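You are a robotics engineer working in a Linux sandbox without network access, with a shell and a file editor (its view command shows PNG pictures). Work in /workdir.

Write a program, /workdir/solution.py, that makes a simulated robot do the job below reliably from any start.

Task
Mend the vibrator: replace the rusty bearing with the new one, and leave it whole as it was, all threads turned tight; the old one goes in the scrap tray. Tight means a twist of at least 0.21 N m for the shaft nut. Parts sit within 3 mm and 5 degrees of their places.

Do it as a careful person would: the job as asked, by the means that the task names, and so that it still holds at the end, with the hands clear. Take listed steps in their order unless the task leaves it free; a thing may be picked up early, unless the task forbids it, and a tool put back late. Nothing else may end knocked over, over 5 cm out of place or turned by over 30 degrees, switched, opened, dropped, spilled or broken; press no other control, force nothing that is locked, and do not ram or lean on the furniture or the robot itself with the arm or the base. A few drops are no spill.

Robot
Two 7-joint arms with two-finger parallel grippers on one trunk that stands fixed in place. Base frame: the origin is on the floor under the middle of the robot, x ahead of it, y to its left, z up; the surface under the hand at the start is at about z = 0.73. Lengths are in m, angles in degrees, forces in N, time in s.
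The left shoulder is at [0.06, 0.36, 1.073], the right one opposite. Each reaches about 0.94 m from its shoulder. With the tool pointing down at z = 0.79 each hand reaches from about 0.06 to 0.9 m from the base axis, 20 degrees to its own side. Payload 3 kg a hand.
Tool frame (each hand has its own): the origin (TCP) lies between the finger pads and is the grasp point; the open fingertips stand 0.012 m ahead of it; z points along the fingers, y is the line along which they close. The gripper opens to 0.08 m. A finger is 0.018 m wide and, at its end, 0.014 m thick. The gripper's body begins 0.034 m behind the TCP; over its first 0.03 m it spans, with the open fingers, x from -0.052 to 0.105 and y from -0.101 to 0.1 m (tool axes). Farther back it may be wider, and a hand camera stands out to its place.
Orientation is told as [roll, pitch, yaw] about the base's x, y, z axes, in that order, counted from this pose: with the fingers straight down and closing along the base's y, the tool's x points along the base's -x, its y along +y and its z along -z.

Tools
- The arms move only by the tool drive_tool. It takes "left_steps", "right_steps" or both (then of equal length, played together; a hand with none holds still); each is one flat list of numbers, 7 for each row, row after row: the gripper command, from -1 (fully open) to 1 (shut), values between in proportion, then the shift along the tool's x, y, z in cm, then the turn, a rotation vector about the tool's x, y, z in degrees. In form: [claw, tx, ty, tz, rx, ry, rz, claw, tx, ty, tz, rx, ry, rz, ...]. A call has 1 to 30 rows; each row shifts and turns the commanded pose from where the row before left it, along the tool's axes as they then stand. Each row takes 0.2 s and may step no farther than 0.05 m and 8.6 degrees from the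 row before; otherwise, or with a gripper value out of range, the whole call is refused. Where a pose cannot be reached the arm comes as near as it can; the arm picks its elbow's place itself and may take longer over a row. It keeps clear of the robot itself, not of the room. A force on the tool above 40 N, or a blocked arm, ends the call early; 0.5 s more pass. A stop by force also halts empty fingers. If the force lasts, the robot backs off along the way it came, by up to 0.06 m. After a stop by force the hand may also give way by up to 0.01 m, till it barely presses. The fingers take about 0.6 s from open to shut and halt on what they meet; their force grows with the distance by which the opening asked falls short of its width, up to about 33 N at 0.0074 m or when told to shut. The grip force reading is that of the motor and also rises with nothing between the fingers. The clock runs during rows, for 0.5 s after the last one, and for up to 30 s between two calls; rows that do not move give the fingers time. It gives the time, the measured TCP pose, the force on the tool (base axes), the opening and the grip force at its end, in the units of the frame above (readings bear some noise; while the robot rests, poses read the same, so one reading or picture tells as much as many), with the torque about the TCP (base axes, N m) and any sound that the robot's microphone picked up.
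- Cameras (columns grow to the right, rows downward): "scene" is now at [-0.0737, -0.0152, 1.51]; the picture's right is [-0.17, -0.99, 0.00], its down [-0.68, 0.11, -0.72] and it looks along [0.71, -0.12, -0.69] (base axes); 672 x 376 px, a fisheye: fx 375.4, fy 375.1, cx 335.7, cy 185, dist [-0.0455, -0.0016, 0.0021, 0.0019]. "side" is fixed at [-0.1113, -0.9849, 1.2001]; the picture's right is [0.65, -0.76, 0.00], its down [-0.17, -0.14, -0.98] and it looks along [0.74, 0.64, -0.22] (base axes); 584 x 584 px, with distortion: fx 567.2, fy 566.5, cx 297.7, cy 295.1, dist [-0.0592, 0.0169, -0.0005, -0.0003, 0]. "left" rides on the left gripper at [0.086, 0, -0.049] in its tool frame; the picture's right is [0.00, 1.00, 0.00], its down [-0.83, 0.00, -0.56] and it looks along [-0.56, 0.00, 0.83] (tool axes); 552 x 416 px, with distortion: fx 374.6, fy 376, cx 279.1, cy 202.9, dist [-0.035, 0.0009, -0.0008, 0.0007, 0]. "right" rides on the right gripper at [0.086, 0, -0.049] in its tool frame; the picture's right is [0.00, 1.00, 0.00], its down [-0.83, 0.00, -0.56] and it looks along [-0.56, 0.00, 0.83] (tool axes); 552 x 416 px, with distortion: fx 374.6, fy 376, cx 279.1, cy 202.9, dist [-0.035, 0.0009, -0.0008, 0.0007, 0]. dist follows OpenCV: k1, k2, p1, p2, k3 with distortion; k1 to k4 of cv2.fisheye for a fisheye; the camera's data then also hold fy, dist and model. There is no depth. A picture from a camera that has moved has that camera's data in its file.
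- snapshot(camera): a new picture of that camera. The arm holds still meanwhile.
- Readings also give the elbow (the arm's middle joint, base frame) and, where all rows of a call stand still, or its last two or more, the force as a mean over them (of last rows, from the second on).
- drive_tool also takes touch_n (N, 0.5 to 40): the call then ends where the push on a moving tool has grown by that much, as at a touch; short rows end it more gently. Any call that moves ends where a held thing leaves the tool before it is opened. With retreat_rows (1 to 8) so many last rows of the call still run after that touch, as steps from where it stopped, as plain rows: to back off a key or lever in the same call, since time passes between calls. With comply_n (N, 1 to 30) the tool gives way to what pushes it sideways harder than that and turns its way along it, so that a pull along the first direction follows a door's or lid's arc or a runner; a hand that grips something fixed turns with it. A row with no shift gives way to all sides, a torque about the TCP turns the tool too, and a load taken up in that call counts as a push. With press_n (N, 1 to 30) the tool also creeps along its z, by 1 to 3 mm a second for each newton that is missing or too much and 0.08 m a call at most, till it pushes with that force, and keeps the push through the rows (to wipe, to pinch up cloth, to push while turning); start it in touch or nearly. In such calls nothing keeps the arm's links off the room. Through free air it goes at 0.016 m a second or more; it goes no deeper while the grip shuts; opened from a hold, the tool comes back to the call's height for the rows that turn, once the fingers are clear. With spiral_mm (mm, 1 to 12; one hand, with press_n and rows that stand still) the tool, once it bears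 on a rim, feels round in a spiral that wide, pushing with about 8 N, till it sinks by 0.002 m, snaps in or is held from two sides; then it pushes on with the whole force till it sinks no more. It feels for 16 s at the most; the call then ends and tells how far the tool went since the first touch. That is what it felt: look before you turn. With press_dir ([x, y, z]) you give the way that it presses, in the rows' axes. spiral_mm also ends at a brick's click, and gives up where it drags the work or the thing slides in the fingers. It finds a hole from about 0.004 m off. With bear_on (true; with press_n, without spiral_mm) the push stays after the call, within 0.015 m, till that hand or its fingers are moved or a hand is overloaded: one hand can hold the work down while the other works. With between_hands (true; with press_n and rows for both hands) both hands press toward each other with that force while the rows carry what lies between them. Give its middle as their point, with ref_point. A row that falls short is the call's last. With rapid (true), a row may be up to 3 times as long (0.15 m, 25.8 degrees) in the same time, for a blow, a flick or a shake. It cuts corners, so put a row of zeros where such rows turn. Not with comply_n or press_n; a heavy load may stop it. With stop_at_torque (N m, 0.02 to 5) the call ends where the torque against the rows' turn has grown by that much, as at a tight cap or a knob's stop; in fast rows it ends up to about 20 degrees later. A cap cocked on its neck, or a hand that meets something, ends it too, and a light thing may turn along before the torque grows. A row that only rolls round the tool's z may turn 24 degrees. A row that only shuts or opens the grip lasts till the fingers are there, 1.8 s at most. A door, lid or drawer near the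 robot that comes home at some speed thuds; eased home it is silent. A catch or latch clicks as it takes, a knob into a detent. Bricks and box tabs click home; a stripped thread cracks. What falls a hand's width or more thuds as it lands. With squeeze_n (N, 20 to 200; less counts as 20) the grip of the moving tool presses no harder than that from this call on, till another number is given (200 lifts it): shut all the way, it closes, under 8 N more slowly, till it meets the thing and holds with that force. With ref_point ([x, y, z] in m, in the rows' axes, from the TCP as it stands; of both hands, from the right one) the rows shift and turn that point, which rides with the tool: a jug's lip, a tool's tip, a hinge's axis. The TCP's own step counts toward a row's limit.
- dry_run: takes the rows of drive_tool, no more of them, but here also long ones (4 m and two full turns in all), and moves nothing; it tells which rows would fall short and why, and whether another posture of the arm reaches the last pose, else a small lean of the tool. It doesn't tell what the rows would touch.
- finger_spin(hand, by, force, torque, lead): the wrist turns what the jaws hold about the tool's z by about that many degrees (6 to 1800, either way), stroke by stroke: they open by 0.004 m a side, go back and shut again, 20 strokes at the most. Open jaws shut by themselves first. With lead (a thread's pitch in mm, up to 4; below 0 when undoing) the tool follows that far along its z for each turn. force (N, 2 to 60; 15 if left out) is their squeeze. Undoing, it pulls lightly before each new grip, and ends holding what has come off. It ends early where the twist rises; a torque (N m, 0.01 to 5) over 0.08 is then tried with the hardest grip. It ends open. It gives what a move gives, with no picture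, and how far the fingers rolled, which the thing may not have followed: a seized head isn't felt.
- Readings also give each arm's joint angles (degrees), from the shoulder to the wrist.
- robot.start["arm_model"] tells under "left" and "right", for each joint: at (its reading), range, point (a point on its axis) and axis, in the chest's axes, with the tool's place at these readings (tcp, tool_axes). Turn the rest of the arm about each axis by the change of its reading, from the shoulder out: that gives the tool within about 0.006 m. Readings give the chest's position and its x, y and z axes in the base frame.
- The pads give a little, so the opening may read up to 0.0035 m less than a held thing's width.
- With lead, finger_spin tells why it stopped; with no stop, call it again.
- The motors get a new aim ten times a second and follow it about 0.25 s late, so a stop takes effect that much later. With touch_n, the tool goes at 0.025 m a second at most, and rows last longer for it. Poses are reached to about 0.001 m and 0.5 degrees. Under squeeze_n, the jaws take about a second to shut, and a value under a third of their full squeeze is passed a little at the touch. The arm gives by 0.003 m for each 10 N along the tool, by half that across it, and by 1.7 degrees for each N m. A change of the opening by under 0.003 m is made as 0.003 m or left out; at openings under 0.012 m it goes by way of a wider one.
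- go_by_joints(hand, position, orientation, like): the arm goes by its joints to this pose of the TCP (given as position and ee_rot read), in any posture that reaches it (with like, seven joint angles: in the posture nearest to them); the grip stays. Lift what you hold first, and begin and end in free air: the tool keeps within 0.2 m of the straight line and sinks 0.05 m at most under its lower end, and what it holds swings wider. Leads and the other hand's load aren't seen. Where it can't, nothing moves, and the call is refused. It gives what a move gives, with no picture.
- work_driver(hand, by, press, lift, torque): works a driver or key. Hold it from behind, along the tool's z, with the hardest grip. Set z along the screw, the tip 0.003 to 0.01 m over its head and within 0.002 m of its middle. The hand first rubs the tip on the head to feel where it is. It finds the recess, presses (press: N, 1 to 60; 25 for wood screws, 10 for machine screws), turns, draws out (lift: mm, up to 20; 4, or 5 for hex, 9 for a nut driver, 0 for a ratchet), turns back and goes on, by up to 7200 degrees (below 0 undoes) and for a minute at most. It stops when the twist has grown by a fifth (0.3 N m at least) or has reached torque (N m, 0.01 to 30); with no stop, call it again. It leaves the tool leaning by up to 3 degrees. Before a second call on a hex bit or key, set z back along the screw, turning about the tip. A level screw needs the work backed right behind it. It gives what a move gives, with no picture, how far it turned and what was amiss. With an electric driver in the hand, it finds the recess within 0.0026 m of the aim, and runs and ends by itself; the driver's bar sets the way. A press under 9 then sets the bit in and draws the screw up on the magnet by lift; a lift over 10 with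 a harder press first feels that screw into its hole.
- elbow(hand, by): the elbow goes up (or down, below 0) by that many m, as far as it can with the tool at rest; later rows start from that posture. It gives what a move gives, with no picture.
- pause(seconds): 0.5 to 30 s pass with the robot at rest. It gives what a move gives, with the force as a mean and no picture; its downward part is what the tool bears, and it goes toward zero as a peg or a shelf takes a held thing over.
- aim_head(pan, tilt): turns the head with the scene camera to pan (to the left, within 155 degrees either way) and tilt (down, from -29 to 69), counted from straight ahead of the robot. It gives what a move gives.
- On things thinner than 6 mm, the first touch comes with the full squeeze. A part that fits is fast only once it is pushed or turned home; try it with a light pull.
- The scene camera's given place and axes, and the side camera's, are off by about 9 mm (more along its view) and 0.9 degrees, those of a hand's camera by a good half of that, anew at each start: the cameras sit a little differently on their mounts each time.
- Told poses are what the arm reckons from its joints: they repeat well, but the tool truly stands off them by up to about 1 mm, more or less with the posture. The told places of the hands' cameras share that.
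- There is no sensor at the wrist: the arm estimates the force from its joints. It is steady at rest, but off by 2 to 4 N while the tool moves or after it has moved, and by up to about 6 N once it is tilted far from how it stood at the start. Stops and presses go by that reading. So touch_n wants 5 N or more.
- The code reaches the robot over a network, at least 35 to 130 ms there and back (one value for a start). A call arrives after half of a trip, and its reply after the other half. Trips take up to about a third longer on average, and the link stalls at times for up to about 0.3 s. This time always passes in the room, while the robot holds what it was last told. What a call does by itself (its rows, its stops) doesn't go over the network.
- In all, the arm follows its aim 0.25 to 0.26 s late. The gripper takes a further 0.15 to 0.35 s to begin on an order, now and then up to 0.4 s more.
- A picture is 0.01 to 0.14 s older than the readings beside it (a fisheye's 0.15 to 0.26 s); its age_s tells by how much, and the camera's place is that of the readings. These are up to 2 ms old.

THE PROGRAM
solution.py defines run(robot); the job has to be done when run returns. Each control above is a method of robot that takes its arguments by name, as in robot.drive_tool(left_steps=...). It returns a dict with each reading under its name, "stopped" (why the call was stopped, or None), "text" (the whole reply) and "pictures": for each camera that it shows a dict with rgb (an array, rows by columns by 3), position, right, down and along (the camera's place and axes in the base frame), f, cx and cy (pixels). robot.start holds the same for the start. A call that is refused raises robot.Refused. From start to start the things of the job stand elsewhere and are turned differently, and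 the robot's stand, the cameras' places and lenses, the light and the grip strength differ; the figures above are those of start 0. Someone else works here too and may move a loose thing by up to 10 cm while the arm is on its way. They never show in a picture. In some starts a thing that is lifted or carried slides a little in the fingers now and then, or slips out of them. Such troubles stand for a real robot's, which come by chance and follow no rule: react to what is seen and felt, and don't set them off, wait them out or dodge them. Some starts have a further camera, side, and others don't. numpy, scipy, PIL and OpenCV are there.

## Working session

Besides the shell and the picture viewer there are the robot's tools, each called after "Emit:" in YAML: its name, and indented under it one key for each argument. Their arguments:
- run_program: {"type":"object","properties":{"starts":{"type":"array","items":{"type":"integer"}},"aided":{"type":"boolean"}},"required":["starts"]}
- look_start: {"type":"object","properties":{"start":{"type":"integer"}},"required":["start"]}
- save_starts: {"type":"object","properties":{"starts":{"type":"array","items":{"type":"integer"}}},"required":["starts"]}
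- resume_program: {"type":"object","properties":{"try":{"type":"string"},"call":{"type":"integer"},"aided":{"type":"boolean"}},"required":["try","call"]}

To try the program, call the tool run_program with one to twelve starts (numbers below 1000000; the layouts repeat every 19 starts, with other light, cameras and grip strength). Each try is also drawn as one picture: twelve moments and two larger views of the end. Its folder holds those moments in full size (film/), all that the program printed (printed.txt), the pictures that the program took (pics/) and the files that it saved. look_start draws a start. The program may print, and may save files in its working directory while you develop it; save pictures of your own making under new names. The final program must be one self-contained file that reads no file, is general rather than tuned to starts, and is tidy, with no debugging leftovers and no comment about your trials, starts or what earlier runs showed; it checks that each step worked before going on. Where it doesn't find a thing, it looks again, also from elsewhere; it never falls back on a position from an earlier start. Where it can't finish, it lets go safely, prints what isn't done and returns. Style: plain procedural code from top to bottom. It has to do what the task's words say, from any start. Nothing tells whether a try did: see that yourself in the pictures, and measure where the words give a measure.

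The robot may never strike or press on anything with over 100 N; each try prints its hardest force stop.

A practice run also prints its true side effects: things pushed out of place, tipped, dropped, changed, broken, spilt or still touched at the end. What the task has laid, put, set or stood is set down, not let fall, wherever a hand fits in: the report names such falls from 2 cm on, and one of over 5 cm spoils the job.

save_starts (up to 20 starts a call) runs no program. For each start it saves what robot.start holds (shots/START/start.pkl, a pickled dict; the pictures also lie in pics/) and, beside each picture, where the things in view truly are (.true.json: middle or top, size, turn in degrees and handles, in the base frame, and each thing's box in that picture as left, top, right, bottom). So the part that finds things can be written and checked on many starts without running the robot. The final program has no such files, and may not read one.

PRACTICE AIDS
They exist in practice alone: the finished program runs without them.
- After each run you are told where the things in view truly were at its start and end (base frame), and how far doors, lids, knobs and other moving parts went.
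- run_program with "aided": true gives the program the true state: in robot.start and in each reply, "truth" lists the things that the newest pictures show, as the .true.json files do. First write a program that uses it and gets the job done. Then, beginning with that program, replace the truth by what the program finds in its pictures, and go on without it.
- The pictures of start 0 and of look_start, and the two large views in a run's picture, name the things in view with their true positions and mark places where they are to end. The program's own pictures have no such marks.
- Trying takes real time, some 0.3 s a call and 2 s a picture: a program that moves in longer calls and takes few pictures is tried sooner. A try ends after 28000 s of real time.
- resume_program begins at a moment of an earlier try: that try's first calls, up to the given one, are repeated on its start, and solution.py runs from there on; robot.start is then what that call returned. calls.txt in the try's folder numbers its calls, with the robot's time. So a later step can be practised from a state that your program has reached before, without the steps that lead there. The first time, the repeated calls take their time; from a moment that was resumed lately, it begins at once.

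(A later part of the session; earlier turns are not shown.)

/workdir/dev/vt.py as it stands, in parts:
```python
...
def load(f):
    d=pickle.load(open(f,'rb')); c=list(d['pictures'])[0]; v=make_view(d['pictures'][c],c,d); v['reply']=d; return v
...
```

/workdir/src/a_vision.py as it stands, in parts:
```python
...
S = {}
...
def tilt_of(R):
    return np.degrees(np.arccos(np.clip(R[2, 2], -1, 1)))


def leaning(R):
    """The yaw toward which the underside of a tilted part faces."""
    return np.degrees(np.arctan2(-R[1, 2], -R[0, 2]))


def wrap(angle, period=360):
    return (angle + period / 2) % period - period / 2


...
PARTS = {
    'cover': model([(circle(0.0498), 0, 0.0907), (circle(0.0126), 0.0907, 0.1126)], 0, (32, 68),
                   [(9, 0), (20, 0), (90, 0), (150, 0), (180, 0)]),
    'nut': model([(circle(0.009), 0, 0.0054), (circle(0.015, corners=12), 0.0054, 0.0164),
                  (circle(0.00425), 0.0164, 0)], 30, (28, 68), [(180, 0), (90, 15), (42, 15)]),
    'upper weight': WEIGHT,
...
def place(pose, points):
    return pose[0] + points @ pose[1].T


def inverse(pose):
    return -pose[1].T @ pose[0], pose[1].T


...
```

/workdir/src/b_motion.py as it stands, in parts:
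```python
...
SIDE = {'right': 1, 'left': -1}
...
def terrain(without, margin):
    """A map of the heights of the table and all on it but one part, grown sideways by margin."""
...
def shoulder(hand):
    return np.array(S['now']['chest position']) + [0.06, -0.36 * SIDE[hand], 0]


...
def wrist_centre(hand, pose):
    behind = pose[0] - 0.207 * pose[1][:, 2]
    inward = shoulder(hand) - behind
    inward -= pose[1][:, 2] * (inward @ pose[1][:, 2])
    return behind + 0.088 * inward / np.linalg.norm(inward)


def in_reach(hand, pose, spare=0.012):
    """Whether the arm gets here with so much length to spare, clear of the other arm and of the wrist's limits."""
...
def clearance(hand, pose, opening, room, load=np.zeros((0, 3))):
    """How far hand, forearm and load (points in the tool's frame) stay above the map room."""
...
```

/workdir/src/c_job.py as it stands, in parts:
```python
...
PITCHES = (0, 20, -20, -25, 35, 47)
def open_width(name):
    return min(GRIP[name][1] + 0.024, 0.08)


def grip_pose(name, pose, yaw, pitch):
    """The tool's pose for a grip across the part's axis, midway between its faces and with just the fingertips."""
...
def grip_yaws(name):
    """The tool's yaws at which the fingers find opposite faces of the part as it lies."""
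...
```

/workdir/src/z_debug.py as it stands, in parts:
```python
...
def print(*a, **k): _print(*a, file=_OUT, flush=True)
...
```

```bash
cd /workdir && cat > dev/gr.py <<'E'
import sys; ARG=sys.argv[1:]; sys.argv=['x']; __name__='m'
exec(open('/workdir/dev/se.py').read())
np.set_printoptions(precision=3,suppress=True,linewidth=200)
name=ARG[0]
for run in ARG[1:]:
    d='/workdir/runs/'+run; S.clear(); S.update(pickle.load(open(d+'/state.pkl','rb'))); S['now']={'chest position':[0,0,1.073]}
    if name not in S['at']: S['at'][name]=[f[2] for e in pickle.load(open(d+'/log.pkl','rb')) for f in e['finds'] if f[0]==name and f[2]][-1]
    p,R=S['at'][name]; print(run,p,round(tilt_of(R)),'knob toward',round(wrap(leaning(R)+180)),S['axis'],'tray',S['at']['tray'][0])
    room=terrain(name,0.004); L=S['leaflet']; S['leaflet']=L*0; room2=terrain(name,0.004); S['leaflet']=L; G=[]; body=place(S['at'][name],PARTS[name]['body'])
    for hand in SIDE:
        for pitch in PITCHES:
            for yaw in grip_yaws(name):
                g=grip_pose(name,(p,R),yaw,pitch)
                G.append(f"{hand} pitch {pitch} yaw {wrap(yaw):.0f} reach {int(in_reach(hand,g))} stretch {np.linalg.norm(wrist_centre(hand,g)-shoulder(hand)):.3f} clear {clearance(hand,g,open_width(name),room):.3f} noleaf {clearance(hand,g,open_width(name),room2):.3f} body {place(inverse(g),body)[:,2].min():.3f}")
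    if len(G)<30: print(*[g for g in G if float(g.split()[8])<0.74 and float(g.split()[-1])>-0.036],sep='\n')
E
python dev/gr.py cover 053_start318 053_start317 053_start316 053_start314
```

```text
053_start318 [ 0.726 -0.212  0.792] 98 knob toward -97 [ 0.73 -0.15  0.81] tray [0.78  0.068 0.73 ]
right pitch 47 yaw -97 reach 0 stretch 0.573 clear 0.032 noleaf 0.032 body -0.026
053_start317 [0.938 0.116 0.781] 91 knob toward -135 [ 0.68  -0.1    0.809] tray [0.756 0.136 0.727]
right pitch 35 yaw -135 reach 0 stretch 0.727 clear -0.061 noleaf -0.061 body -0.030
right pitch 47 yaw -135 reach 0 stretch 0.716 clear -0.096 noleaf -0.096 body -0.020
053_start316 [1.092 0.157 0.783] 91 knob toward -161 [ 0.731 -0.001  0.81 ] tray [0.903 0.249 0.731]

053_start314 [0.924 0.006 0.833] 150 knob toward 115 [ 0.679 -0.05   0.81 ] tray [0.838 0.216 0.73 ]
```

```bash
cd /workdir; ls; ls dev | head -80; grep -n "aside" src/*.py; wc -l src/*.py
```

```text
dev
pics
runs
shots
solution.py
src
start0
a_v3.py
a_v4.py
a_v5.py
a_v6.py
a_v7.py
a_vision_v1.py
a_vision_v2.py
b_v1.py
b_v2.py
b_v3.py
b_v4.py
b_v6.py
b_v7.py
ba.py
c_v1.py
c_v2.py
c_v3.py
c_v4.py
c_v6.py
c_v7.py
cal.py
cal2.py
cal3.py
cal4.py
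cal5.py
cam.py
cv.py
cw.py
dm.py
drop.py
drop2.py
drop3.py
drop4.py
drop5.py
e1.py
e2.py
e3.py
e4.py
e5.py
e6.py
e7.py
e8.py
e9.py
ed.py
ends.png
ends.py
final_v7.py
gr.py
kin.py
lf.py
lg.py
lib0.py
m.png
m0.pkl
mm.py
mont.py
o1.py
o2.py
o3.py
off.py
ortho.py
probe.py
probe2.py
pt.py
r1.py
r2.py
r3.py
r3.txt
redo.py
s2.py
se.py
se0.pkl
se0.txt
se1.pkl
se1.txt
se2.py
sm.py
sp.pkl
sp.py
spv.py
src/b_motion.py:109:    _, aside, above = pose[1][:, 2] @ forearm
src/b_motion.py:112:    return (lean(pose[1]) < 10 or abs(aside) - 0.7 * above > 0.15) and twist < 145 and outward > -0.25
src/b_motion.py:251:        aside = [level(-45 * SIDE[hand]) @ start[1]] if lean(start[1]) > 10 else []
src/b_motion.py:252:        detours = [(S['axis'] + level(angle) @ [gap, 0, 0], axes) for axes in (start[1], goal[1], *aside)
src/b_motion.py:301:            print(f'Trouble on the way aside: {mishap}.')
src/c_job.py:77:    """Put the other arm aside; at a hand's first use, learn how its camera sits."""
src/c_job.py:492:    """Make room round a part that no grip fits: draw it along under the fingertips, or put the cover aside."""
src/c_job.py:495:    aside = np.linalg.norm((body - top)[:, :2], axis=1)
src/c_job.py:496:    top[2] = body[aside < max(0.018, aside.min() + 0.01), 2].max()
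  426 src/a_vision.py
  306 src/b_motion.py
  924 src/c_job.py
   81 src/z_debug.py
 1737 total
```

```bash
cd /workdir; sed -n 1,330p src/c_job.py
```

```text
# ---------------------------------------------------------------- looking around

GOOD_FIT, SURE_FIT = 0.45, 0.6
ON_THE_LEVEL, ANY_WAY = [3, 3, 1.5, 0, 0, 4], [4, 4, 5, 12, 12, 6]


def survey():
    """Find the motor, the tray and the new bearing, and map the leaflet and the bare table."""
    for hand in SIDE:
        park(hand)
    for pan, tilt in ((0, 47), (15, 42), (-15, 52)):
        call('aim_head', pan=pan, tilt=tilt)
        call('pause', seconds=0.5)
        view = look('scene')
        image, seen = from_above(view, (0.45, -0.35), MAP_CELL, (100, 140), TABLE)
        S['white']['scene'] = np.median(image[seen], axis=0)
        for name, z in (('cover', TABLE + SEAT['cover']), ('tray', TABLE), ('new bearing', TABLE)):
            found = guesses(view, name, np.array([0.7, 0, z]), 0.55)
            if found and found[0][1] > 0.4:
                S['at'][name] = found[0][0]
        if len(S['at']) == 3:
            break
    if 'cover' not in S['at']:
        raise RuntimeError('the motor is not to be seen')
    rough = S['axis'] = S['at']['cover'][0]
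    S['motor yaws'] = range(0, 360, 15)
    map_table(view)
    S['main'] = min(SIDE, key=lambda hand: np.linalg.norm(shoulder(hand) - rough) - 0.02 * SIDE[hand])
    if not spot_part(use(S['main']), 'cover', rough, 0.13):
        raise RuntimeError('the hand camera does not show the cover')
    S['axis'] = S['at']['cover'][0]
    shift = S['head error'] = (S['axis'] - rough) * [1, 1, 0]
    S['at'].update({name: (p + shift, S['at'][name][1]) for name, p in loose_things(None).items()})
    view['eye'] = view['eye'] + shift
    map_table(view)
    for name in {'tray', 'new bearing'} - set(S['at']):
        locate(name)


def map_table(view):
    image, seen = from_above(view, MAP_CORNER, MAP_CELL, MAP_SHAPE, TABLE)
    shade = cv2.GaussianBlur(image / S['white']['scene'], (0, 0), 1.2)
    x, y = np.indices(MAP_SHAPE) * MAP_CELL + (MAP_CORNER - S['axis'][:2])[:, None, None]
    white = seen & (shade.min(2) > 1.3) & (x > -0.1) & (np.abs(y) < 0.7)
    white = cv2.morphologyEx(white.astype(np.uint8), cv2.MORPH_OPEN, np.ones((3, 3)))
    count, labels, stats, _ = cv2.connectedComponentsWithStats(grown(white, 0.01))
    S['leaflet'] = np.zeros(MAP_SHAPE, np.float32)
    for label in range(1, count):
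        if stats[label, cv2.CC_STAT_AREA] * MAP_CELL ** 2 > 0.02:
            outline = hull(np.argwhere((labels == label) & (white > 0))[:, ::-1])
            cv2.fillConvexPoly(S['leaflet'], outline.astype(np.int32), TABLE + 0.27)
    grey = seen & (shade.min(2) > 0.68) & (shade.max(2) < 1.4) & (np.ptp(shade, axis=2) < 0.15)
    near = (x > -0.36) & (x < 0.02) & (np.abs(y) < 0.55)
    S['bare'] = near & (grown((~grey).astype(np.uint8), 0.06) == 0) & (grown(S['leaflet'], 0.16) == 0)


def glance():
    """See with the head whether someone has moved one of the things that are tall enough to meet the hand."""
    view = look('scene')
    view['eye'] = view['eye'] + S['head error']
    for name, p in loose_things(None).items():
        if name in ('cover', 'tray') and upright(name):
            for pose, score in guesses(view, name, p, 0.12)[:1]:
                if score > 0.5 and np.linalg.norm(pose[0] - p) > 0.03:
                    S['at'][name] = pose


def camera_on(point, distance, yaw, pitch=0):
    """The tool pose from which the hand's camera looks at a point."""
    R = tool_axes(yaw, pitch)
    return point - R @ (np.array([0.086, 0, -0.049]) + distance * np.array([-0.56, 0, 0.83])), R


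def use(hand):
    """Put the other arm aside; at a hand's first use, learn how its camera sits."""
    for arm in SIDE:
        if arm != hand or wound_up(arm, 55):
            park(arm)
    S['hand'], side = hand, SIDE[hand]
    for attempt in range(3):
        if hand in S['white']:
            return hand
        room = terrain(None, 0.14)
        spots = np.argwhere(S['bare'] & (room < TABLE + 0.04)) * MAP_CELL + MAP_CORNER
        wish = (S['axis'][0] - 0.2 - 0.04 * attempt, -side * (0.2 + 0.08 * attempt))
        centre = np.r_[spots[np.linalg.norm(spots - wish, axis=1).argmin()], TABLE]
        S['claw'][hand] = -1
        views = []
        for distance, yaw, pitch in ((0.3, 0, 0), (0.17, -20, 0), (0.17, 80, 0), (0.18, 170, 0),
                                     (0.18, 120, 42), (0.3, 120, 42)):
            goal = camera_on(centre, distance, heading(hand, centre) + side * yaw, pitch)
            (move if views else travel)(hand, goal)
            views.append(look(hand))
        if fit_mount(hand, views, centre) < 0.0002:
            S['white'][hand] = np.median(np.vstack([v['image'][v['free'] > 0][::20] for v in views]), axis=0)
    if hand not in S['white']:
        raise RuntimeError(f'the {hand} camera could not be calibrated')
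    return hand


def main_first():
    return sorted(SIDE, key=lambda hand: hand != S['main'])


def on_axis(height):
    return np.r_[S['axis'][:2], TABLE + height]


def lowest(name, pose):
    return place(pose, PARTS[name]['body'])[:, 2].min()


def upright(name):
    return tilt_of(S['at'][name][1]) < 0.01


def levelled(name, pose):
    return (pose[0], level(yaw_of(pose[1]))) if tilt_of(pose[1]) < (1.5 if name == 'cover' else 5) else pose


def on_shaft(name, pose):
    return (name != 'tray' and np.linalg.norm((pose[0] - S['axis'])[:2]) < 0.004
            and tilt_of(pose[1]) < (1.5 if name == 'cover' else 15)
            and TABLE + SEAT[name] - 0.004 < pose[0][2] < STUD_TOP)


def in_front(name):
    """What may hide a part that sits on the motor."""
    if name == 'cover':
        return []
    above = S['stack'][S['stack'].index(name) + 1:] if name in S['stack'] else []
    shaft = 'shaft', (on_axis(SEAT['old bearing']), np.eye(3))
    return [(other, S['at'][other]) for other in above if other in S['at']] + [shaft]


def believe(name, fits, least):
    """Remember the best of the fitted poses, if it is good enough and not inside something else."""
    room = terrain(name, 0)
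    for pose, quality in sorted(fits, key=lambda result: -result[1]):
        core = place(pose, PARTS[name]['core'])
        buried = np.mean(core[:, 2] < room[tuple(cells(core).T)] - 0.003)
        if quality > least and (name in S['stack'] + ['cover'] or on_shaft(name, pose) or buried < 0.35):
            S['at'][name] = levelled(name, pose)
            return S['at'][name]
    return None


def see(view, name, centre, reach):
    """The part's pose, if the view shows it as it was known to lie, or upright near centre."""
    starts = [guess for guess, _ in guesses(view, name, centre, reach)]
    starts += [levelled(name, S['at'][name])] if name in S['at'] else []
    fits = [fit([view], name, start, ON_THE_LEVEL, in_front(name)) for start in starts]
    return believe(name, fits, GOOD_FIT - 0.1 * (name in S['stack'] + ['spacer']) + 0.1 * (name == 'tray'))


def viewpoints(hand, point, distance, yaw):
    """Up to three tool poses from which the hand's camera looks at a point, about along yaw if it can."""
    room = terrain(None, 0.02)
    goals = [camera_on(point, distance, yaw + change) for change in (0, 45, -45, 90, -90, 135, -135, 180)]
    return [goal for goal in goals if in_reach(hand, goal) and clearance(hand, goal, 0.08, room) > 0.01][:3]


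def spot_part(hand, name, centre, reach):
    """Look for an upright part around centre from high up, from several sides, or from short of it if it is far."""
    distance = 0.36 if centre[2] < TABLE + 0.01 else 0.22
    yaw = heading(hand, centre)
    aims = [centre + level(yaw) @ [-short, 0, PARTS[name]['height']] for short in (0, 0.04, 0.08)]
    for goal in [goal for aim in aims for goal in viewpoints(hand, aim, distance, yaw)][:3]:
        travel(hand, goal)
        if see(look(hand), name, centre, reach):
            return True
    return False


def knob_shows(views, pose):
    """The share of the views that show the cover's dark grey knob where this pose has it."""
    shares = []
    for view in views:
        pixels = project(view, place(pose, np.outer([0.1, 0.105, 0.11], UP)))[None]
        colours = sample(view['image'], pixels)
        dark = (colours < 0.45 * S['white'][view['camera']]).all(2) & ~has_hue(colours, view['camera'], 20, 70)
        shares.append(dark * sample(view['free'], pixels))
    return np.mean(shares)


def blotted(view, name):
    """The view without the motor, the leaflet and the other parts, whose edges outshine those of a small part."""
    room, leaflet, free = terrain(name, 0), grown(S['leaflet'], 0.016) > 0, view['free'].copy()
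    taken = leaflet | (room > TABLE + 0.002)
    ground = np.argwhere(taken) * MAP_CELL + MAP_CORNER
    feet, tops = (project(view, np.c_[ground, heights[taken]]).round().astype(int).tolist()
                  for heights in (np.full(MAP_SHAPE, TABLE), np.where(leaflet, TABLE, room)))
    for foot, top in zip(feet, tops):
        cv2.line(free, foot, top, 0, 9)
    return dict(view, free=free)


def search(name, centre, reach, least):
    """Look around centre from three sides for a part that may lie in any way; two views must agree."""
    x, y, _ = S['axis'] - centre
    high = centre[2] > TABLE + 0.05
    goals = {hand: viewpoints(hand, centre + UP * PARTS[name]['height'] / 2, 0.24 if high else 0.32,
                              heading(hand, centre) if high else np.degrees(np.arctan2(y, x))) for hand in SIDE}
    hand = max(SIDE, key=lambda hand: (len(goals[hand]), hand == S['hand']))
    if len(goals[hand]) < 2:
        return False
    views = []
    for goal in sorted(goals[use(hand)], key=lambda goal: wrist_yaw(hand, goal)):
        travel(hand, goal)
        views.append(look(hand))
    starts = [guess for view in views + [blotted(view, name) for view in views if not high]
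              for rest in [np.eye(3), *PARTS[name]['toppled']] for guess, _ in guesses(view, name, centre, reach, rest)]
    if high:
        starts += [guess for height in np.arange(SEAT[name], 0.16, 0.005)
                   for guess, _ in guesses(views[1], name, on_axis(height), 0.002)[:1]]
    if name == 'cover':
        starts += [compose(start, (UP * 0.0907, turn([180, 0, 0]))) for start in starts if start[1][2, 2] < 0.5]
    fits = [fit(views, name, start, ANY_WAY, in_front(name), blur=6) for start in starts]
    if name == 'cover':
        fits = [(pose, quality * (1 + 0.4 * knob_shows(views, pose))) for pose, quality in fits]
    if name == 'spacer':
        fits, least = [(pose, steel_fit(views, name, pose, in_front(name))) for pose, _ in fits], SURE_FIT
    sunk = [max(TABLE - 0.003 - lowest(name, pose), 0) for pose, _ in fits]
    pose = believe(name, [(pose, quality - 40 * depth) for (pose, quality), depth in zip(fits, sunk)], least)
    for other, p in loose_things(name).items():
        if pose and np.linalg.norm(p - pose[0]) < 0.27:
            any(see(view, other, np.r_[p[:2], TABLE], 0.11) for view in views)
    return pose is not None


def locate(name):
    """Find a part that is not where it was thought to be: on the table, on the motor or on its shaft."""
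    last = np.r_[S['at'].pop(name, [S['axis']])[0][:2], TABLE]
    if name in S['stack']:
        S['stack'].remove(name)
    table = [on_axis(0) + [x, y, 0] for x in (-0.33, -0.11, 0.11) for y in np.linspace(-0.6, 0.6, 6)]
    places = [(p, 0.17) for p in table + [last]]
    if name != 'tray':
        places += [(on_axis(height), 0.06) for height in (min(SEAT[name], 0.095), 0.135)]
    places.sort(key=lambda spot: np.linalg.norm((spot[0] - last)[:2]) - spot[0][2] / 2)
    if not any(search(name, *spot, least) for least in (SURE_FIT, GOOD_FIT) for spot in places):
        raise LookupError(f'the {name} is not to be found')
    if on_shaft(name, S['at'][name]):
        S['at'][name] = S['at'][name][0], level(yaw_of(S['at'][name][1]))
        S['stack'].append(name)


# ---------------------------------------------------------------- taking hold and setting down

# How high on its axis a part is gripped, its width there, and the tool's pitch at the motor:
# over the spacer and the bearing an upright hand would meet the end of the shaft.
GRIP = {'cover': (0.0985, 0.0255, 0), 'nut': (0.0075, 0.0285, 0),
        'upper weight': (0.006, 0.0525, 0), 'lower weight': (0.006, 0.0525, 0), 'spacer': (0.006, 0.027, 42),
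        'old bearing': (0.014, 0.04, 42), 'new bearing': (0.014, 0.04, 42)}
PITCHES = (0, 20, -20, -25, 35, 47)


def open_width(name):
    return min(GRIP[name][1] + 0.024, 0.08)


def grip_pose(name, pose, yaw, pitch):
    """The tool's pose for a grip across the part's axis, midway between its faces and with just the fingertips."""
    axes, middle = tool_axes(yaw, pitch), place(pose, UP * GRIP[name][0])
    across = (place(pose, PARTS[name]['points']) - middle) @ axes[:, 1]
    back = pose[1][:, 2] if ('bearing' in name or name == 'cover') and tilt_of(pose[1]) < 135 else UP
    shift = axes[:, 1] * (across.max() + across.min()) / 2 * ('weight' in name)
    return middle + shift + back * (0.0085 + 0.003 * abs(pitch) / 42), axes


def grip_yaws(name):
    """The tool's yaws at which the fingers find opposite faces of the part as it lies."""
    R = S['at'][name][1]
    sideways = 35 < tilt_of(R) < 145
    x, y, _ = R[:, 2 if sideways else 0]
    if 'weight' in name:
        turns = np.add.outer([90, 270], [0] if name in S['stack'] else [] if sideways else [0, 11, -11, 23, -23])
    elif 'bearing' in name and tilt_of(R) > 145:
        turns = np.add.outer([0, 180], [0, 20, -20])
    else:
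        turns = np.arange(0, 360, 180 if sideways else 30 if name == 'nut' else 5)
    return np.degrees(np.arctan2(y, x)) + turns.ravel()


def standing(name, spot, R):
    """The pose of a part that is turned so and just touches the level of spot."""
    return spot - UP * lowest(name, (np.zeros(3), R)), R


def righted(hand, name, held, axes):
    """How a part, held so in a tool with these axes, is turned when it stands as upright as the hand's bulk allows."""
    flat = np.full(MAP_SHAPE, TABLE)
    for R in sorted(turn(np.outer(range(-120, 121), axes[:, 1])) @ axes @ held[1], key=tilt_of):
        goal = compose(standing(name, on_axis(0), R), inverse(held))
        if lean(goal[1]) < 72 and clearance(hand, goal, open_width(name), flat) > -0.002:
            return R
    return axes @ held[1]


def all_grips(name, hands):
    """Grips (hand, yaw, pitch); first those that set the part upright, come along its axis and suit the wrist."""
    p, R = S['at'][name]

    def rank(grip):
        hand, yaw, pitch = grip
        pose = grip_pose(name, (p, R), yaw, pitch)
        left = tilt_of(righted(hand, name, compose(inverse(pose), (p, R)), pose[1])) if tilt_of(R) > 35 else 0
        handy = heading(hand, p) + 160 * SIDE[hand] if pitch > 0 else mid_yaw(hand, p)
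        return left // 8, round(lean(R.T @ pose[1]) / 15), hands.index(hand), abs(pitch), abs(wrap(yaw - handy))

    return sorted(((hand, yaw, pitch) for hand in hands for yaw in grip_yaws(name) for pitch in PITCHES), key=rank)


def choose_grip(name, choices):
    """The first of the choices that is in reach and has room, also between the hand's body and the part."""
    body = place(S['at'][name], PARTS[name]['body'])
    for margin in (0.03, 0.012, 0.004):
        room = terrain(name, margin)
        for hand, yaw, pitch in choices:
            goal = grip_pose(name, S['at'][name], yaw, pitch)
            if (in_reach(hand, goal) and clearance(hand, goal, open_width(name), room) > -0.003
                    and place(inverse(goal), body)[:, 2].min() > -0.032):
                return hand, yaw, pitch
    return None


def holds(hand, width):
    return abs(S['now'][hand + '_opening'] - width) < 0.005 and S['now'][hand + '_gripper_force'] > 10
```

```bash
cd /workdir; sed -n 330,660p src/c_job.py
```

```text
    return abs(S['now'][hand + '_opening'] - width) < 0.005 and S['now'][hand + '_gripper_force'] > 10


def close_on(hand, name):
    """Grip hard. A weight is held off its bore, so the fingers must stop short of the shaft if it slips out."""
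    jaws(hand, GRIP[name][1] - 0.016 if 'weight' in name and upright(name) else 0)
    S['width'] = GRIP[name][1] if upright(name) else max(S['now'][hand + '_opening'], 0.012)
    if not holds(hand, S['width']):
        raise RuntimeError(f'the fingers missed the {name}')
    S['held'] = {name: (hand, compose(inverse(tool(hand)), S['at'][name]))}


def held_pose(name):
    hand, held = S['held'][name]
    return compose(tool(hand), held)


def let_go(hand, name):
    S['at'][name] = held_pose(name)
    S['held'] = {}
    jaws(hand, open_width(name))


def check_hold(hand, name):
    """Measure how the part lies in the fingers now; returns whether the picture tells."""
    if not holds(hand, S['width']):
        raise RuntimeError(f'the {name} has left the fingers')
    views = [look(hand)]
    p, R = held_pose(name)
    pose, quality = fit(views, name, (p, R), [1.5, 1.5, 1, 0.5, 0.5, 3])
    position, axes = tool(hand)
    starts = [(p, R)]
    if quality < SURE_FIT:
        starts += [(position + turn(a * axes[:, 1]) @ (p - position) + axes @ [x, 0, z], turn(a * axes[:, 1]) @ R)
                   for a in (0, -10, 10) for x in (0, -0.005, 0.005) for z in (0, 0.005, 0.01, 0.015)]
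    slid, slid_quality = max((fit(views, name, start, [3, 3, 3, 5, 5, 5], blur=6) for start in starts),
                             key=lambda result: result[1])
    if slid_quality > quality + 0.07:
        pose, quality = slid, slid_quality
    if quality < (0.33 if name == 'nut' else GOOD_FIT):
        return False
    S['held'] = {name: (hand, compose(inverse(tool(hand)), pose))}
    return True


def reach_down(hand, name, z):
    """Lower the open fingers round a part. A touch is tried again harder, since the reading may be off."""
    slack = 0.002 if name in S['stack'] else 0.006
    if all(feel(hand, z, force, 0.004) and tool(hand)[0][2] > z + slack for force in (8, 12)):
        raise RuntimeError(f'the fingers met something above the {name}')


def pick_up(name, hand, yaw, pitch):
    """Take a part off the table; returns False where it lies otherwise than thought and needs another grip."""
    use(hand)
    S['claw'][hand] = claw_for(open_width(name))
    p, R = S['at'][name]
    travel(hand, raised(grip_pose(name, (p, R), yaw, pitch), 0.06))
    pose = see(look(hand), name, np.r_[p[:2], lowest(name, (p, R))], 0.12)
    if pose is None:
        raise RuntimeError(f'the {name} is no longer where it was')
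    turned = min(wrap(grip_yaws(name) - yaw), key=abs, default=90)
    if np.linalg.norm(pose[0] - p) > 0.012 or abs(turned) > 15 or tilt_of(R.T @ pose[1]) > 20:
        return False
    goal = grip_pose(name, pose, yaw + turned, pitch)
    settle(hand, raised(goal, 0.03))
    reach_down(hand, name, goal[0][2])
    close_on(hand, name)
    return True


def lower_onto(hand, name, z, sure):
    """Lower the held part till it stands on a surface at height z, and let go; sure: its hold is known."""
    rest = z + tool(hand)[0][2] - lowest(name, held_pose(name))
    for force in (7, 11):
        if not feel(hand, rest - (0.014 if sure else 0.035), force, 0.0012):
            raise RuntimeError(f'nothing bears the {name}')
        if tool(hand)[0][2] < rest + 0.003:
            break
    if sure and tool(hand)[0][2] > rest + 0.012:
        row, column = cells(tool(hand)[0])
        S['bare'][max(row - 20, 0):row + 20, column - 20:column + 20] = False
        raise RuntimeError(f'something lies under the {name}')
    (p, axes), R = S['aim'][hand], held_pose(name)[1]
    if name == 'new bearing' and tilt_of(R) > 50:
        # It stands on the tip of its flange: bear on that, and draw it over toward its underside.
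        for draw in (0.006, 0.018):
            move(hand, (p + level(leaning(R)) @ [draw, 0, -0.007], axes), 0.002, touch_n=35)
    let_go(hand, name)
    move(hand, raised(S['aim'][hand], 0.06))


def table_goal(hand, name):
    """A tool pose that stands the held part on a free place, upright and turned as on the motor if the arm can.

    The bearings, and whatever the other arm brings, go where both arms reach.
    """
    held, room = S['held'][name][1], terrain(name, 0.03)
    R, period = righted(hand, name, held, S['aim'][hand][1]), PARTS[name]['period']
    both = 'bearing' in name or hand != S['main']
    wish = [-0.23, 0, 0] if both else [-0.18, -0.36, 0] if name == 'cover' else [-0.25, -0.17, 0]
    wish = on_axis(0) + np.multiply(wish, [1, SIDE[S['main']], 1])
    by = wrap(yaw_of(S['home'][name][1]) - yaw_of(R), period) if period > 90 and tilt_of(R) < 35 else 0
    for by, space in product((by, by - np.sign(by) * period, by / 2, 0, 45, -45, 90, -90, 135, -135, 180), (1, 0.75)):
        spots = [spot for spot in free_spots(name, wish, space)
                 if not both or all(np.linalg.norm((spot - shoulder(arm))[:2]) < 0.7 for arm in SIDE)]
        for spot in spots[:80]:
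            goal = compose(standing(name, spot, level(by) @ R), inverse(held))
            if in_reach(hand, goal, 0.03) and clearance(hand, goal, open_width(name), room) > -0.0025:
                return goal
    raise RuntimeError(f'there is no place for the {name}')


def set_down(name):
    """Stand the held part on the table, and see how it lies then."""
    hand = S['held'][name][0]
    for _ in range(3):
        travel(hand, table_goal(hand, name))
        before = held_pose(name)
        sure = check_hold(hand, name)
        if tilt_of(before[1].T @ held_pose(name)[1]) < 4:
            break
    lower_onto(hand, name, TABLE, sure)
    p, R = S['at'][name]
    if tilt_of(R) > 20 or not see(look(hand), name, np.r_[p[:2], TABLE], 0.12) or not upright(name):
        locate(name)


def fingertips_over(name, point, way):
    """Bring shut fingertips over a point from which they can go this way; returns the hand, if there is one."""
    room = terrain(name, 0.004)
    for pitch, hand, change in product(PITCHES, main_first(), sorted(range(-135, 136, 15), key=abs)):
        axes = tool_axes(mid_yaw(hand, point) + change, pitch)
        poses = [(point + way * share, axes) for share in (0, 0.5, 1)]
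        if all(in_reach(hand, pose) and clearance(hand, pose, 0, room) > -0.002 for pose in poses):
            S['claw'][use(hand)] = 0.95
            travel(hand, raised(poses[0], 0.02))
            return hand
    return None


def sweep(hand, name, way):
    """Move a part this way with the fingertips, and see how it lies then."""
    move(hand, (S['aim'][hand][0] + way, S['aim'][hand][1]), 0.005, touch_n=25)
    move(hand, raised(S['aim'][hand], 0.06))
    S['at'][name] = S['at'][name][0] + way, S['at'][name][1]
    locate(name)


def tip_over(name):
    """Push the cover, which stands mouth up, on the way that it leans till it falls on its side."""
    p, R = S['at'][name]
    for change in (0, 30, -30, 60, -60):
        ahead = level(leaning(R) + change)[:, 0]
        start, way = np.r_[p[:2], TABLE + 0.112] - 0.085 * ahead, 0.097 * ahead + 0.028 * UP
        if hand := fingertips_over(name, start, way):
            feel(hand, start[2])
            return sweep(hand, name, way)
    raise LookupError(f'no hand can get at the {name}')


def drag_clear(name):
    """Make room round a part that no grip fits: draw it along under the fingertips, or put the cover aside."""
    core, body = (place(S['at'][name], PARTS[name][points]) for points in ('core', 'body'))
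    top = core.mean(0)
    aside = np.linalg.norm((body - top)[:, :2], axis=1)
    top[2] = body[aside < max(0.018, aside.min() + 0.01), 2].max()
    rooms = [terrain(name, margin) for margin in (0.004, 0.02, 0.045)]

    def hindrance(way):
        swept = tuple(cells(np.vstack([body + way * share for share in (0.3, 0.6, 1)])).T)
        return sum(np.mean(room[swept] > body[:, 2].min() + 0.004) for room in rooms) + 0.3 * way[0]

    for way in sorted((level(angle) @ [0.07, 0, 0] for angle in range(0, 360, 20)), key=hindrance)[:6]:
        if hand := fingertips_over(name, top + UP * 0.013, way):
            feel(hand, top[2] - 0.002)
            move(hand, raised(S['aim'][hand], -0.002), touch_n=15)
            return sweep(hand, name, way)
    if 'cover' in loose_things(name) and np.linalg.norm((S['at']['cover'][0] - top)[:2]) < 0.2:
        return persist(restage, 'cover')
    raise LookupError(f'no hand can get at the {name}')


def restage(name):
    """Move a part that lies awkwardly to a free place, where it stands upright."""
    for _ in range(8):
        if name in S['stack']:
            raise RuntimeError(f'the {name} is back on the shaft')
        grip = choose_grip(name, all_grips(name, main_first()))
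        if name == 'cover' and tilt_of(S['at'][name][1]) > 130:
            tip_over(name)
        elif grip is None:
            drag_clear(name)
        elif pick_up(name, *grip):
            set_down(name)
            if upright(name) or name == 'old bearing':
                return
    raise LookupError(f'the {name} cannot be set upright')


# ---------------------------------------------------------------- the nut

def rolls(hand, by, swing):
    count = int(abs(by) / swing - 0.01) + 1
    return [[S['claw'][hand], 0, 0, 0, 0, 0, -by / count]] * count


def grip_nut(hand, yaw, lift):
    """Open, wind the wrist to this yaw, and take the nut that stands so far above its seat."""
    S['claw'][hand] = claw_for(0.04)
    drive(hand, still(hand) + rolls(hand, yaw - wrist_yaw(hand, S['aim'][hand]), 22.5) + still(hand))
    S['at']['nut'] = on_axis(SEAT['nut'] + lift), level(yaw)
    settle(hand, raised(grip_pose('nut', S['at']['nut'], yaw, 0), 0.0005))
    jaws(hand, 0)
    if not holds(hand, GRIP['nut'][1]):
        raise RuntimeError('the fingers missed the nut')


def stroke_ends(hand):
    """The ends of the wrist's stroke, with the nut's corners in the grooves of the pads at both."""
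    low = mid_yaw(hand, S['axis']) - 135
    low += wrap(yaw_of(S['at']['nut'][1]) - low, 30)
    return low, low + 270


def unscrew(hand):
    """Turn the nut till a light pull lifts it off its thread."""
    low, high = stroke_ends(hand)
    lift = S['at']['nut'][0][2] - TABLE - SEAT['nut']
    for stroke in range(16):
        grip_nut(hand, low, min(lift, 0.007))
        drive(hand, rolls(hand, high - low, 22.5 if stroke else 12) + still(hand, 2))
        lift += 0.00125 * (high - low) / 360
        if lift > 0.007:
            S['at']['nut'] = on_axis(SEAT['nut'] + 0.007), level(high)
            close_on(hand, 'nut')
            if not feel(hand, tool(hand)[0][2] + 0.008, 7, 0.002):
                return
            S['held'] = {}
    raise RuntimeError('the nut does not come off')


def tighten(hand):
    """Run the nut down, then turn it on in small steps till it bears well over the twist that is asked.

    The twist that the arm tells is noisy, so it is counted from that of the first five turns, in which the nut
    runs free. A moderate one counts only if the nut's corners begin to ride out of the grooves of the pads.
    """
    low, high = stroke_ends(hand)
    idle, seated = [], np.inf
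    for stroke in range(14):
        grip_nut(hand, high, max(0.007 - 0.00094 * (stroke + 0.5), 0))
        borne = 0
        while (left := wrist_yaw(hand, S['aim'][hand]) - low) > 1:
            if borne < 0.1:
                rows = rolls(hand, min(3 - left, 0), 22.5 if stroke < 7 else 8)
                drive(hand, rows + still(hand, 2), stop_at_torque=0.25)
                twists, gaps = [], []
            drive(hand, rolls(hand, -3, 3) + still(hand, 3))
            twists.append(S['now'][hand + '_moment'][2])
            if stroke < 7:
                idle.append(twists[-1])
            seated = min(seated, S['now'][hand + '_opening'])
            gaps.append(S['now'][hand + '_opening'] - seated)
            borne = np.mean(twists[-3:]) - np.median(idle)
            riding = min(gaps) < 0.0003 and gaps[-1] > min(gaps) + 0.00035
            if len(twists) > 2 and borne > (0.22 if riding else 0.55):
                return
    raise RuntimeError('the nut does not come tight')


# ---------------------------------------------------------------- the steps of the job

# The weights have play on the shaft and the nut drags them along, so they are set this far ahead.
WEIGHT_LEAD = 4


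def motor_yaw(name):
    """The tool's yaw for taking a part off the motor and putting it on."""
    hand = S['main']
    if 'weight' in name:
        middle = mid_yaw(hand, S['axis'])
        return middle + wrap(S['motor yaws'][0] + 90 - middle, 180)
    return 125 * SIDE[hand] if GRIP[name][2] else 0


def seat_of(name):
    """A part's pose on the motor by design: the bearing's flange lies across the weights."""
    return on_axis(SEAT[name]), level(S['motor yaws'][0] + 90 * ('bearing' in name))


def note_weights(hand):
    """See how the weights are turned while the nut still holds them."""
    travel(hand, (on_axis(SEAT['nut'] + 0.066), tool_axes(0, 0)))
    view = look(hand)
    weight = (see(view, 'nut', on_axis(SEAT['nut']), 0.01)
              and see(view, 'upper weight', on_axis(SEAT['upper weight']), 0.004))
    if not weight:
        raise RuntimeError('nut and weights are not to be seen')
    S['motor yaws'] = [yaw_of(weight[1])]


def lift_off(name):
    """Take the topmost part off the motor."""
    hand = use(S['main'])
    S['claw'][hand] = claw_for(open_width(name))
    if name == 'nut' and len(S['motor yaws']) > 1:
        note_weights(hand)
    p, R = S['at'].setdefault(name, seat_of(name))
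    yaw = motor_yaw(name)
    yaw += min(wrap(grip_yaws(name) - yaw), key=abs)
    goal = grip_pose(name, (p, R), yaw, GRIP[name][2])
    above = at_height(goal, max(goal[0][2], STUD_TOP) + 0.025)
    travel(hand, above)
    settle(hand, above)
    reach_down(hand, name, goal[0][2])
    pose = see(look(hand), name, p, 0.006)
    if pose is None:
        raise RuntimeError(f'the {name} is not to be seen on the motor')
    home = level(S['motor yaws'][0]) if 'weight' in name else pose[1]
    S['home'].setdefault(name, (pose[0], home))
    if name == 'nut':
        S['axis'] = S['home'][name][0]
        unscrew(hand)
    else:
        goal = grip_pose(name, pose, yaw + min(wrap(grip_yaws(name) - yaw), key=abs), GRIP[name][2])
        settle(hand, raised(goal, max(TABLE + SEAT[name] - pose[0][2], 0)))
        close_on(hand, name)
    clear = tool(hand)[0][2] + STUD_TOP + 0.008 - held_pose(name)[0][2]
    if name == 'cover':
        move(hand, raised(S['aim'][hand], 0.016), 0.002, touch_n=40)
```

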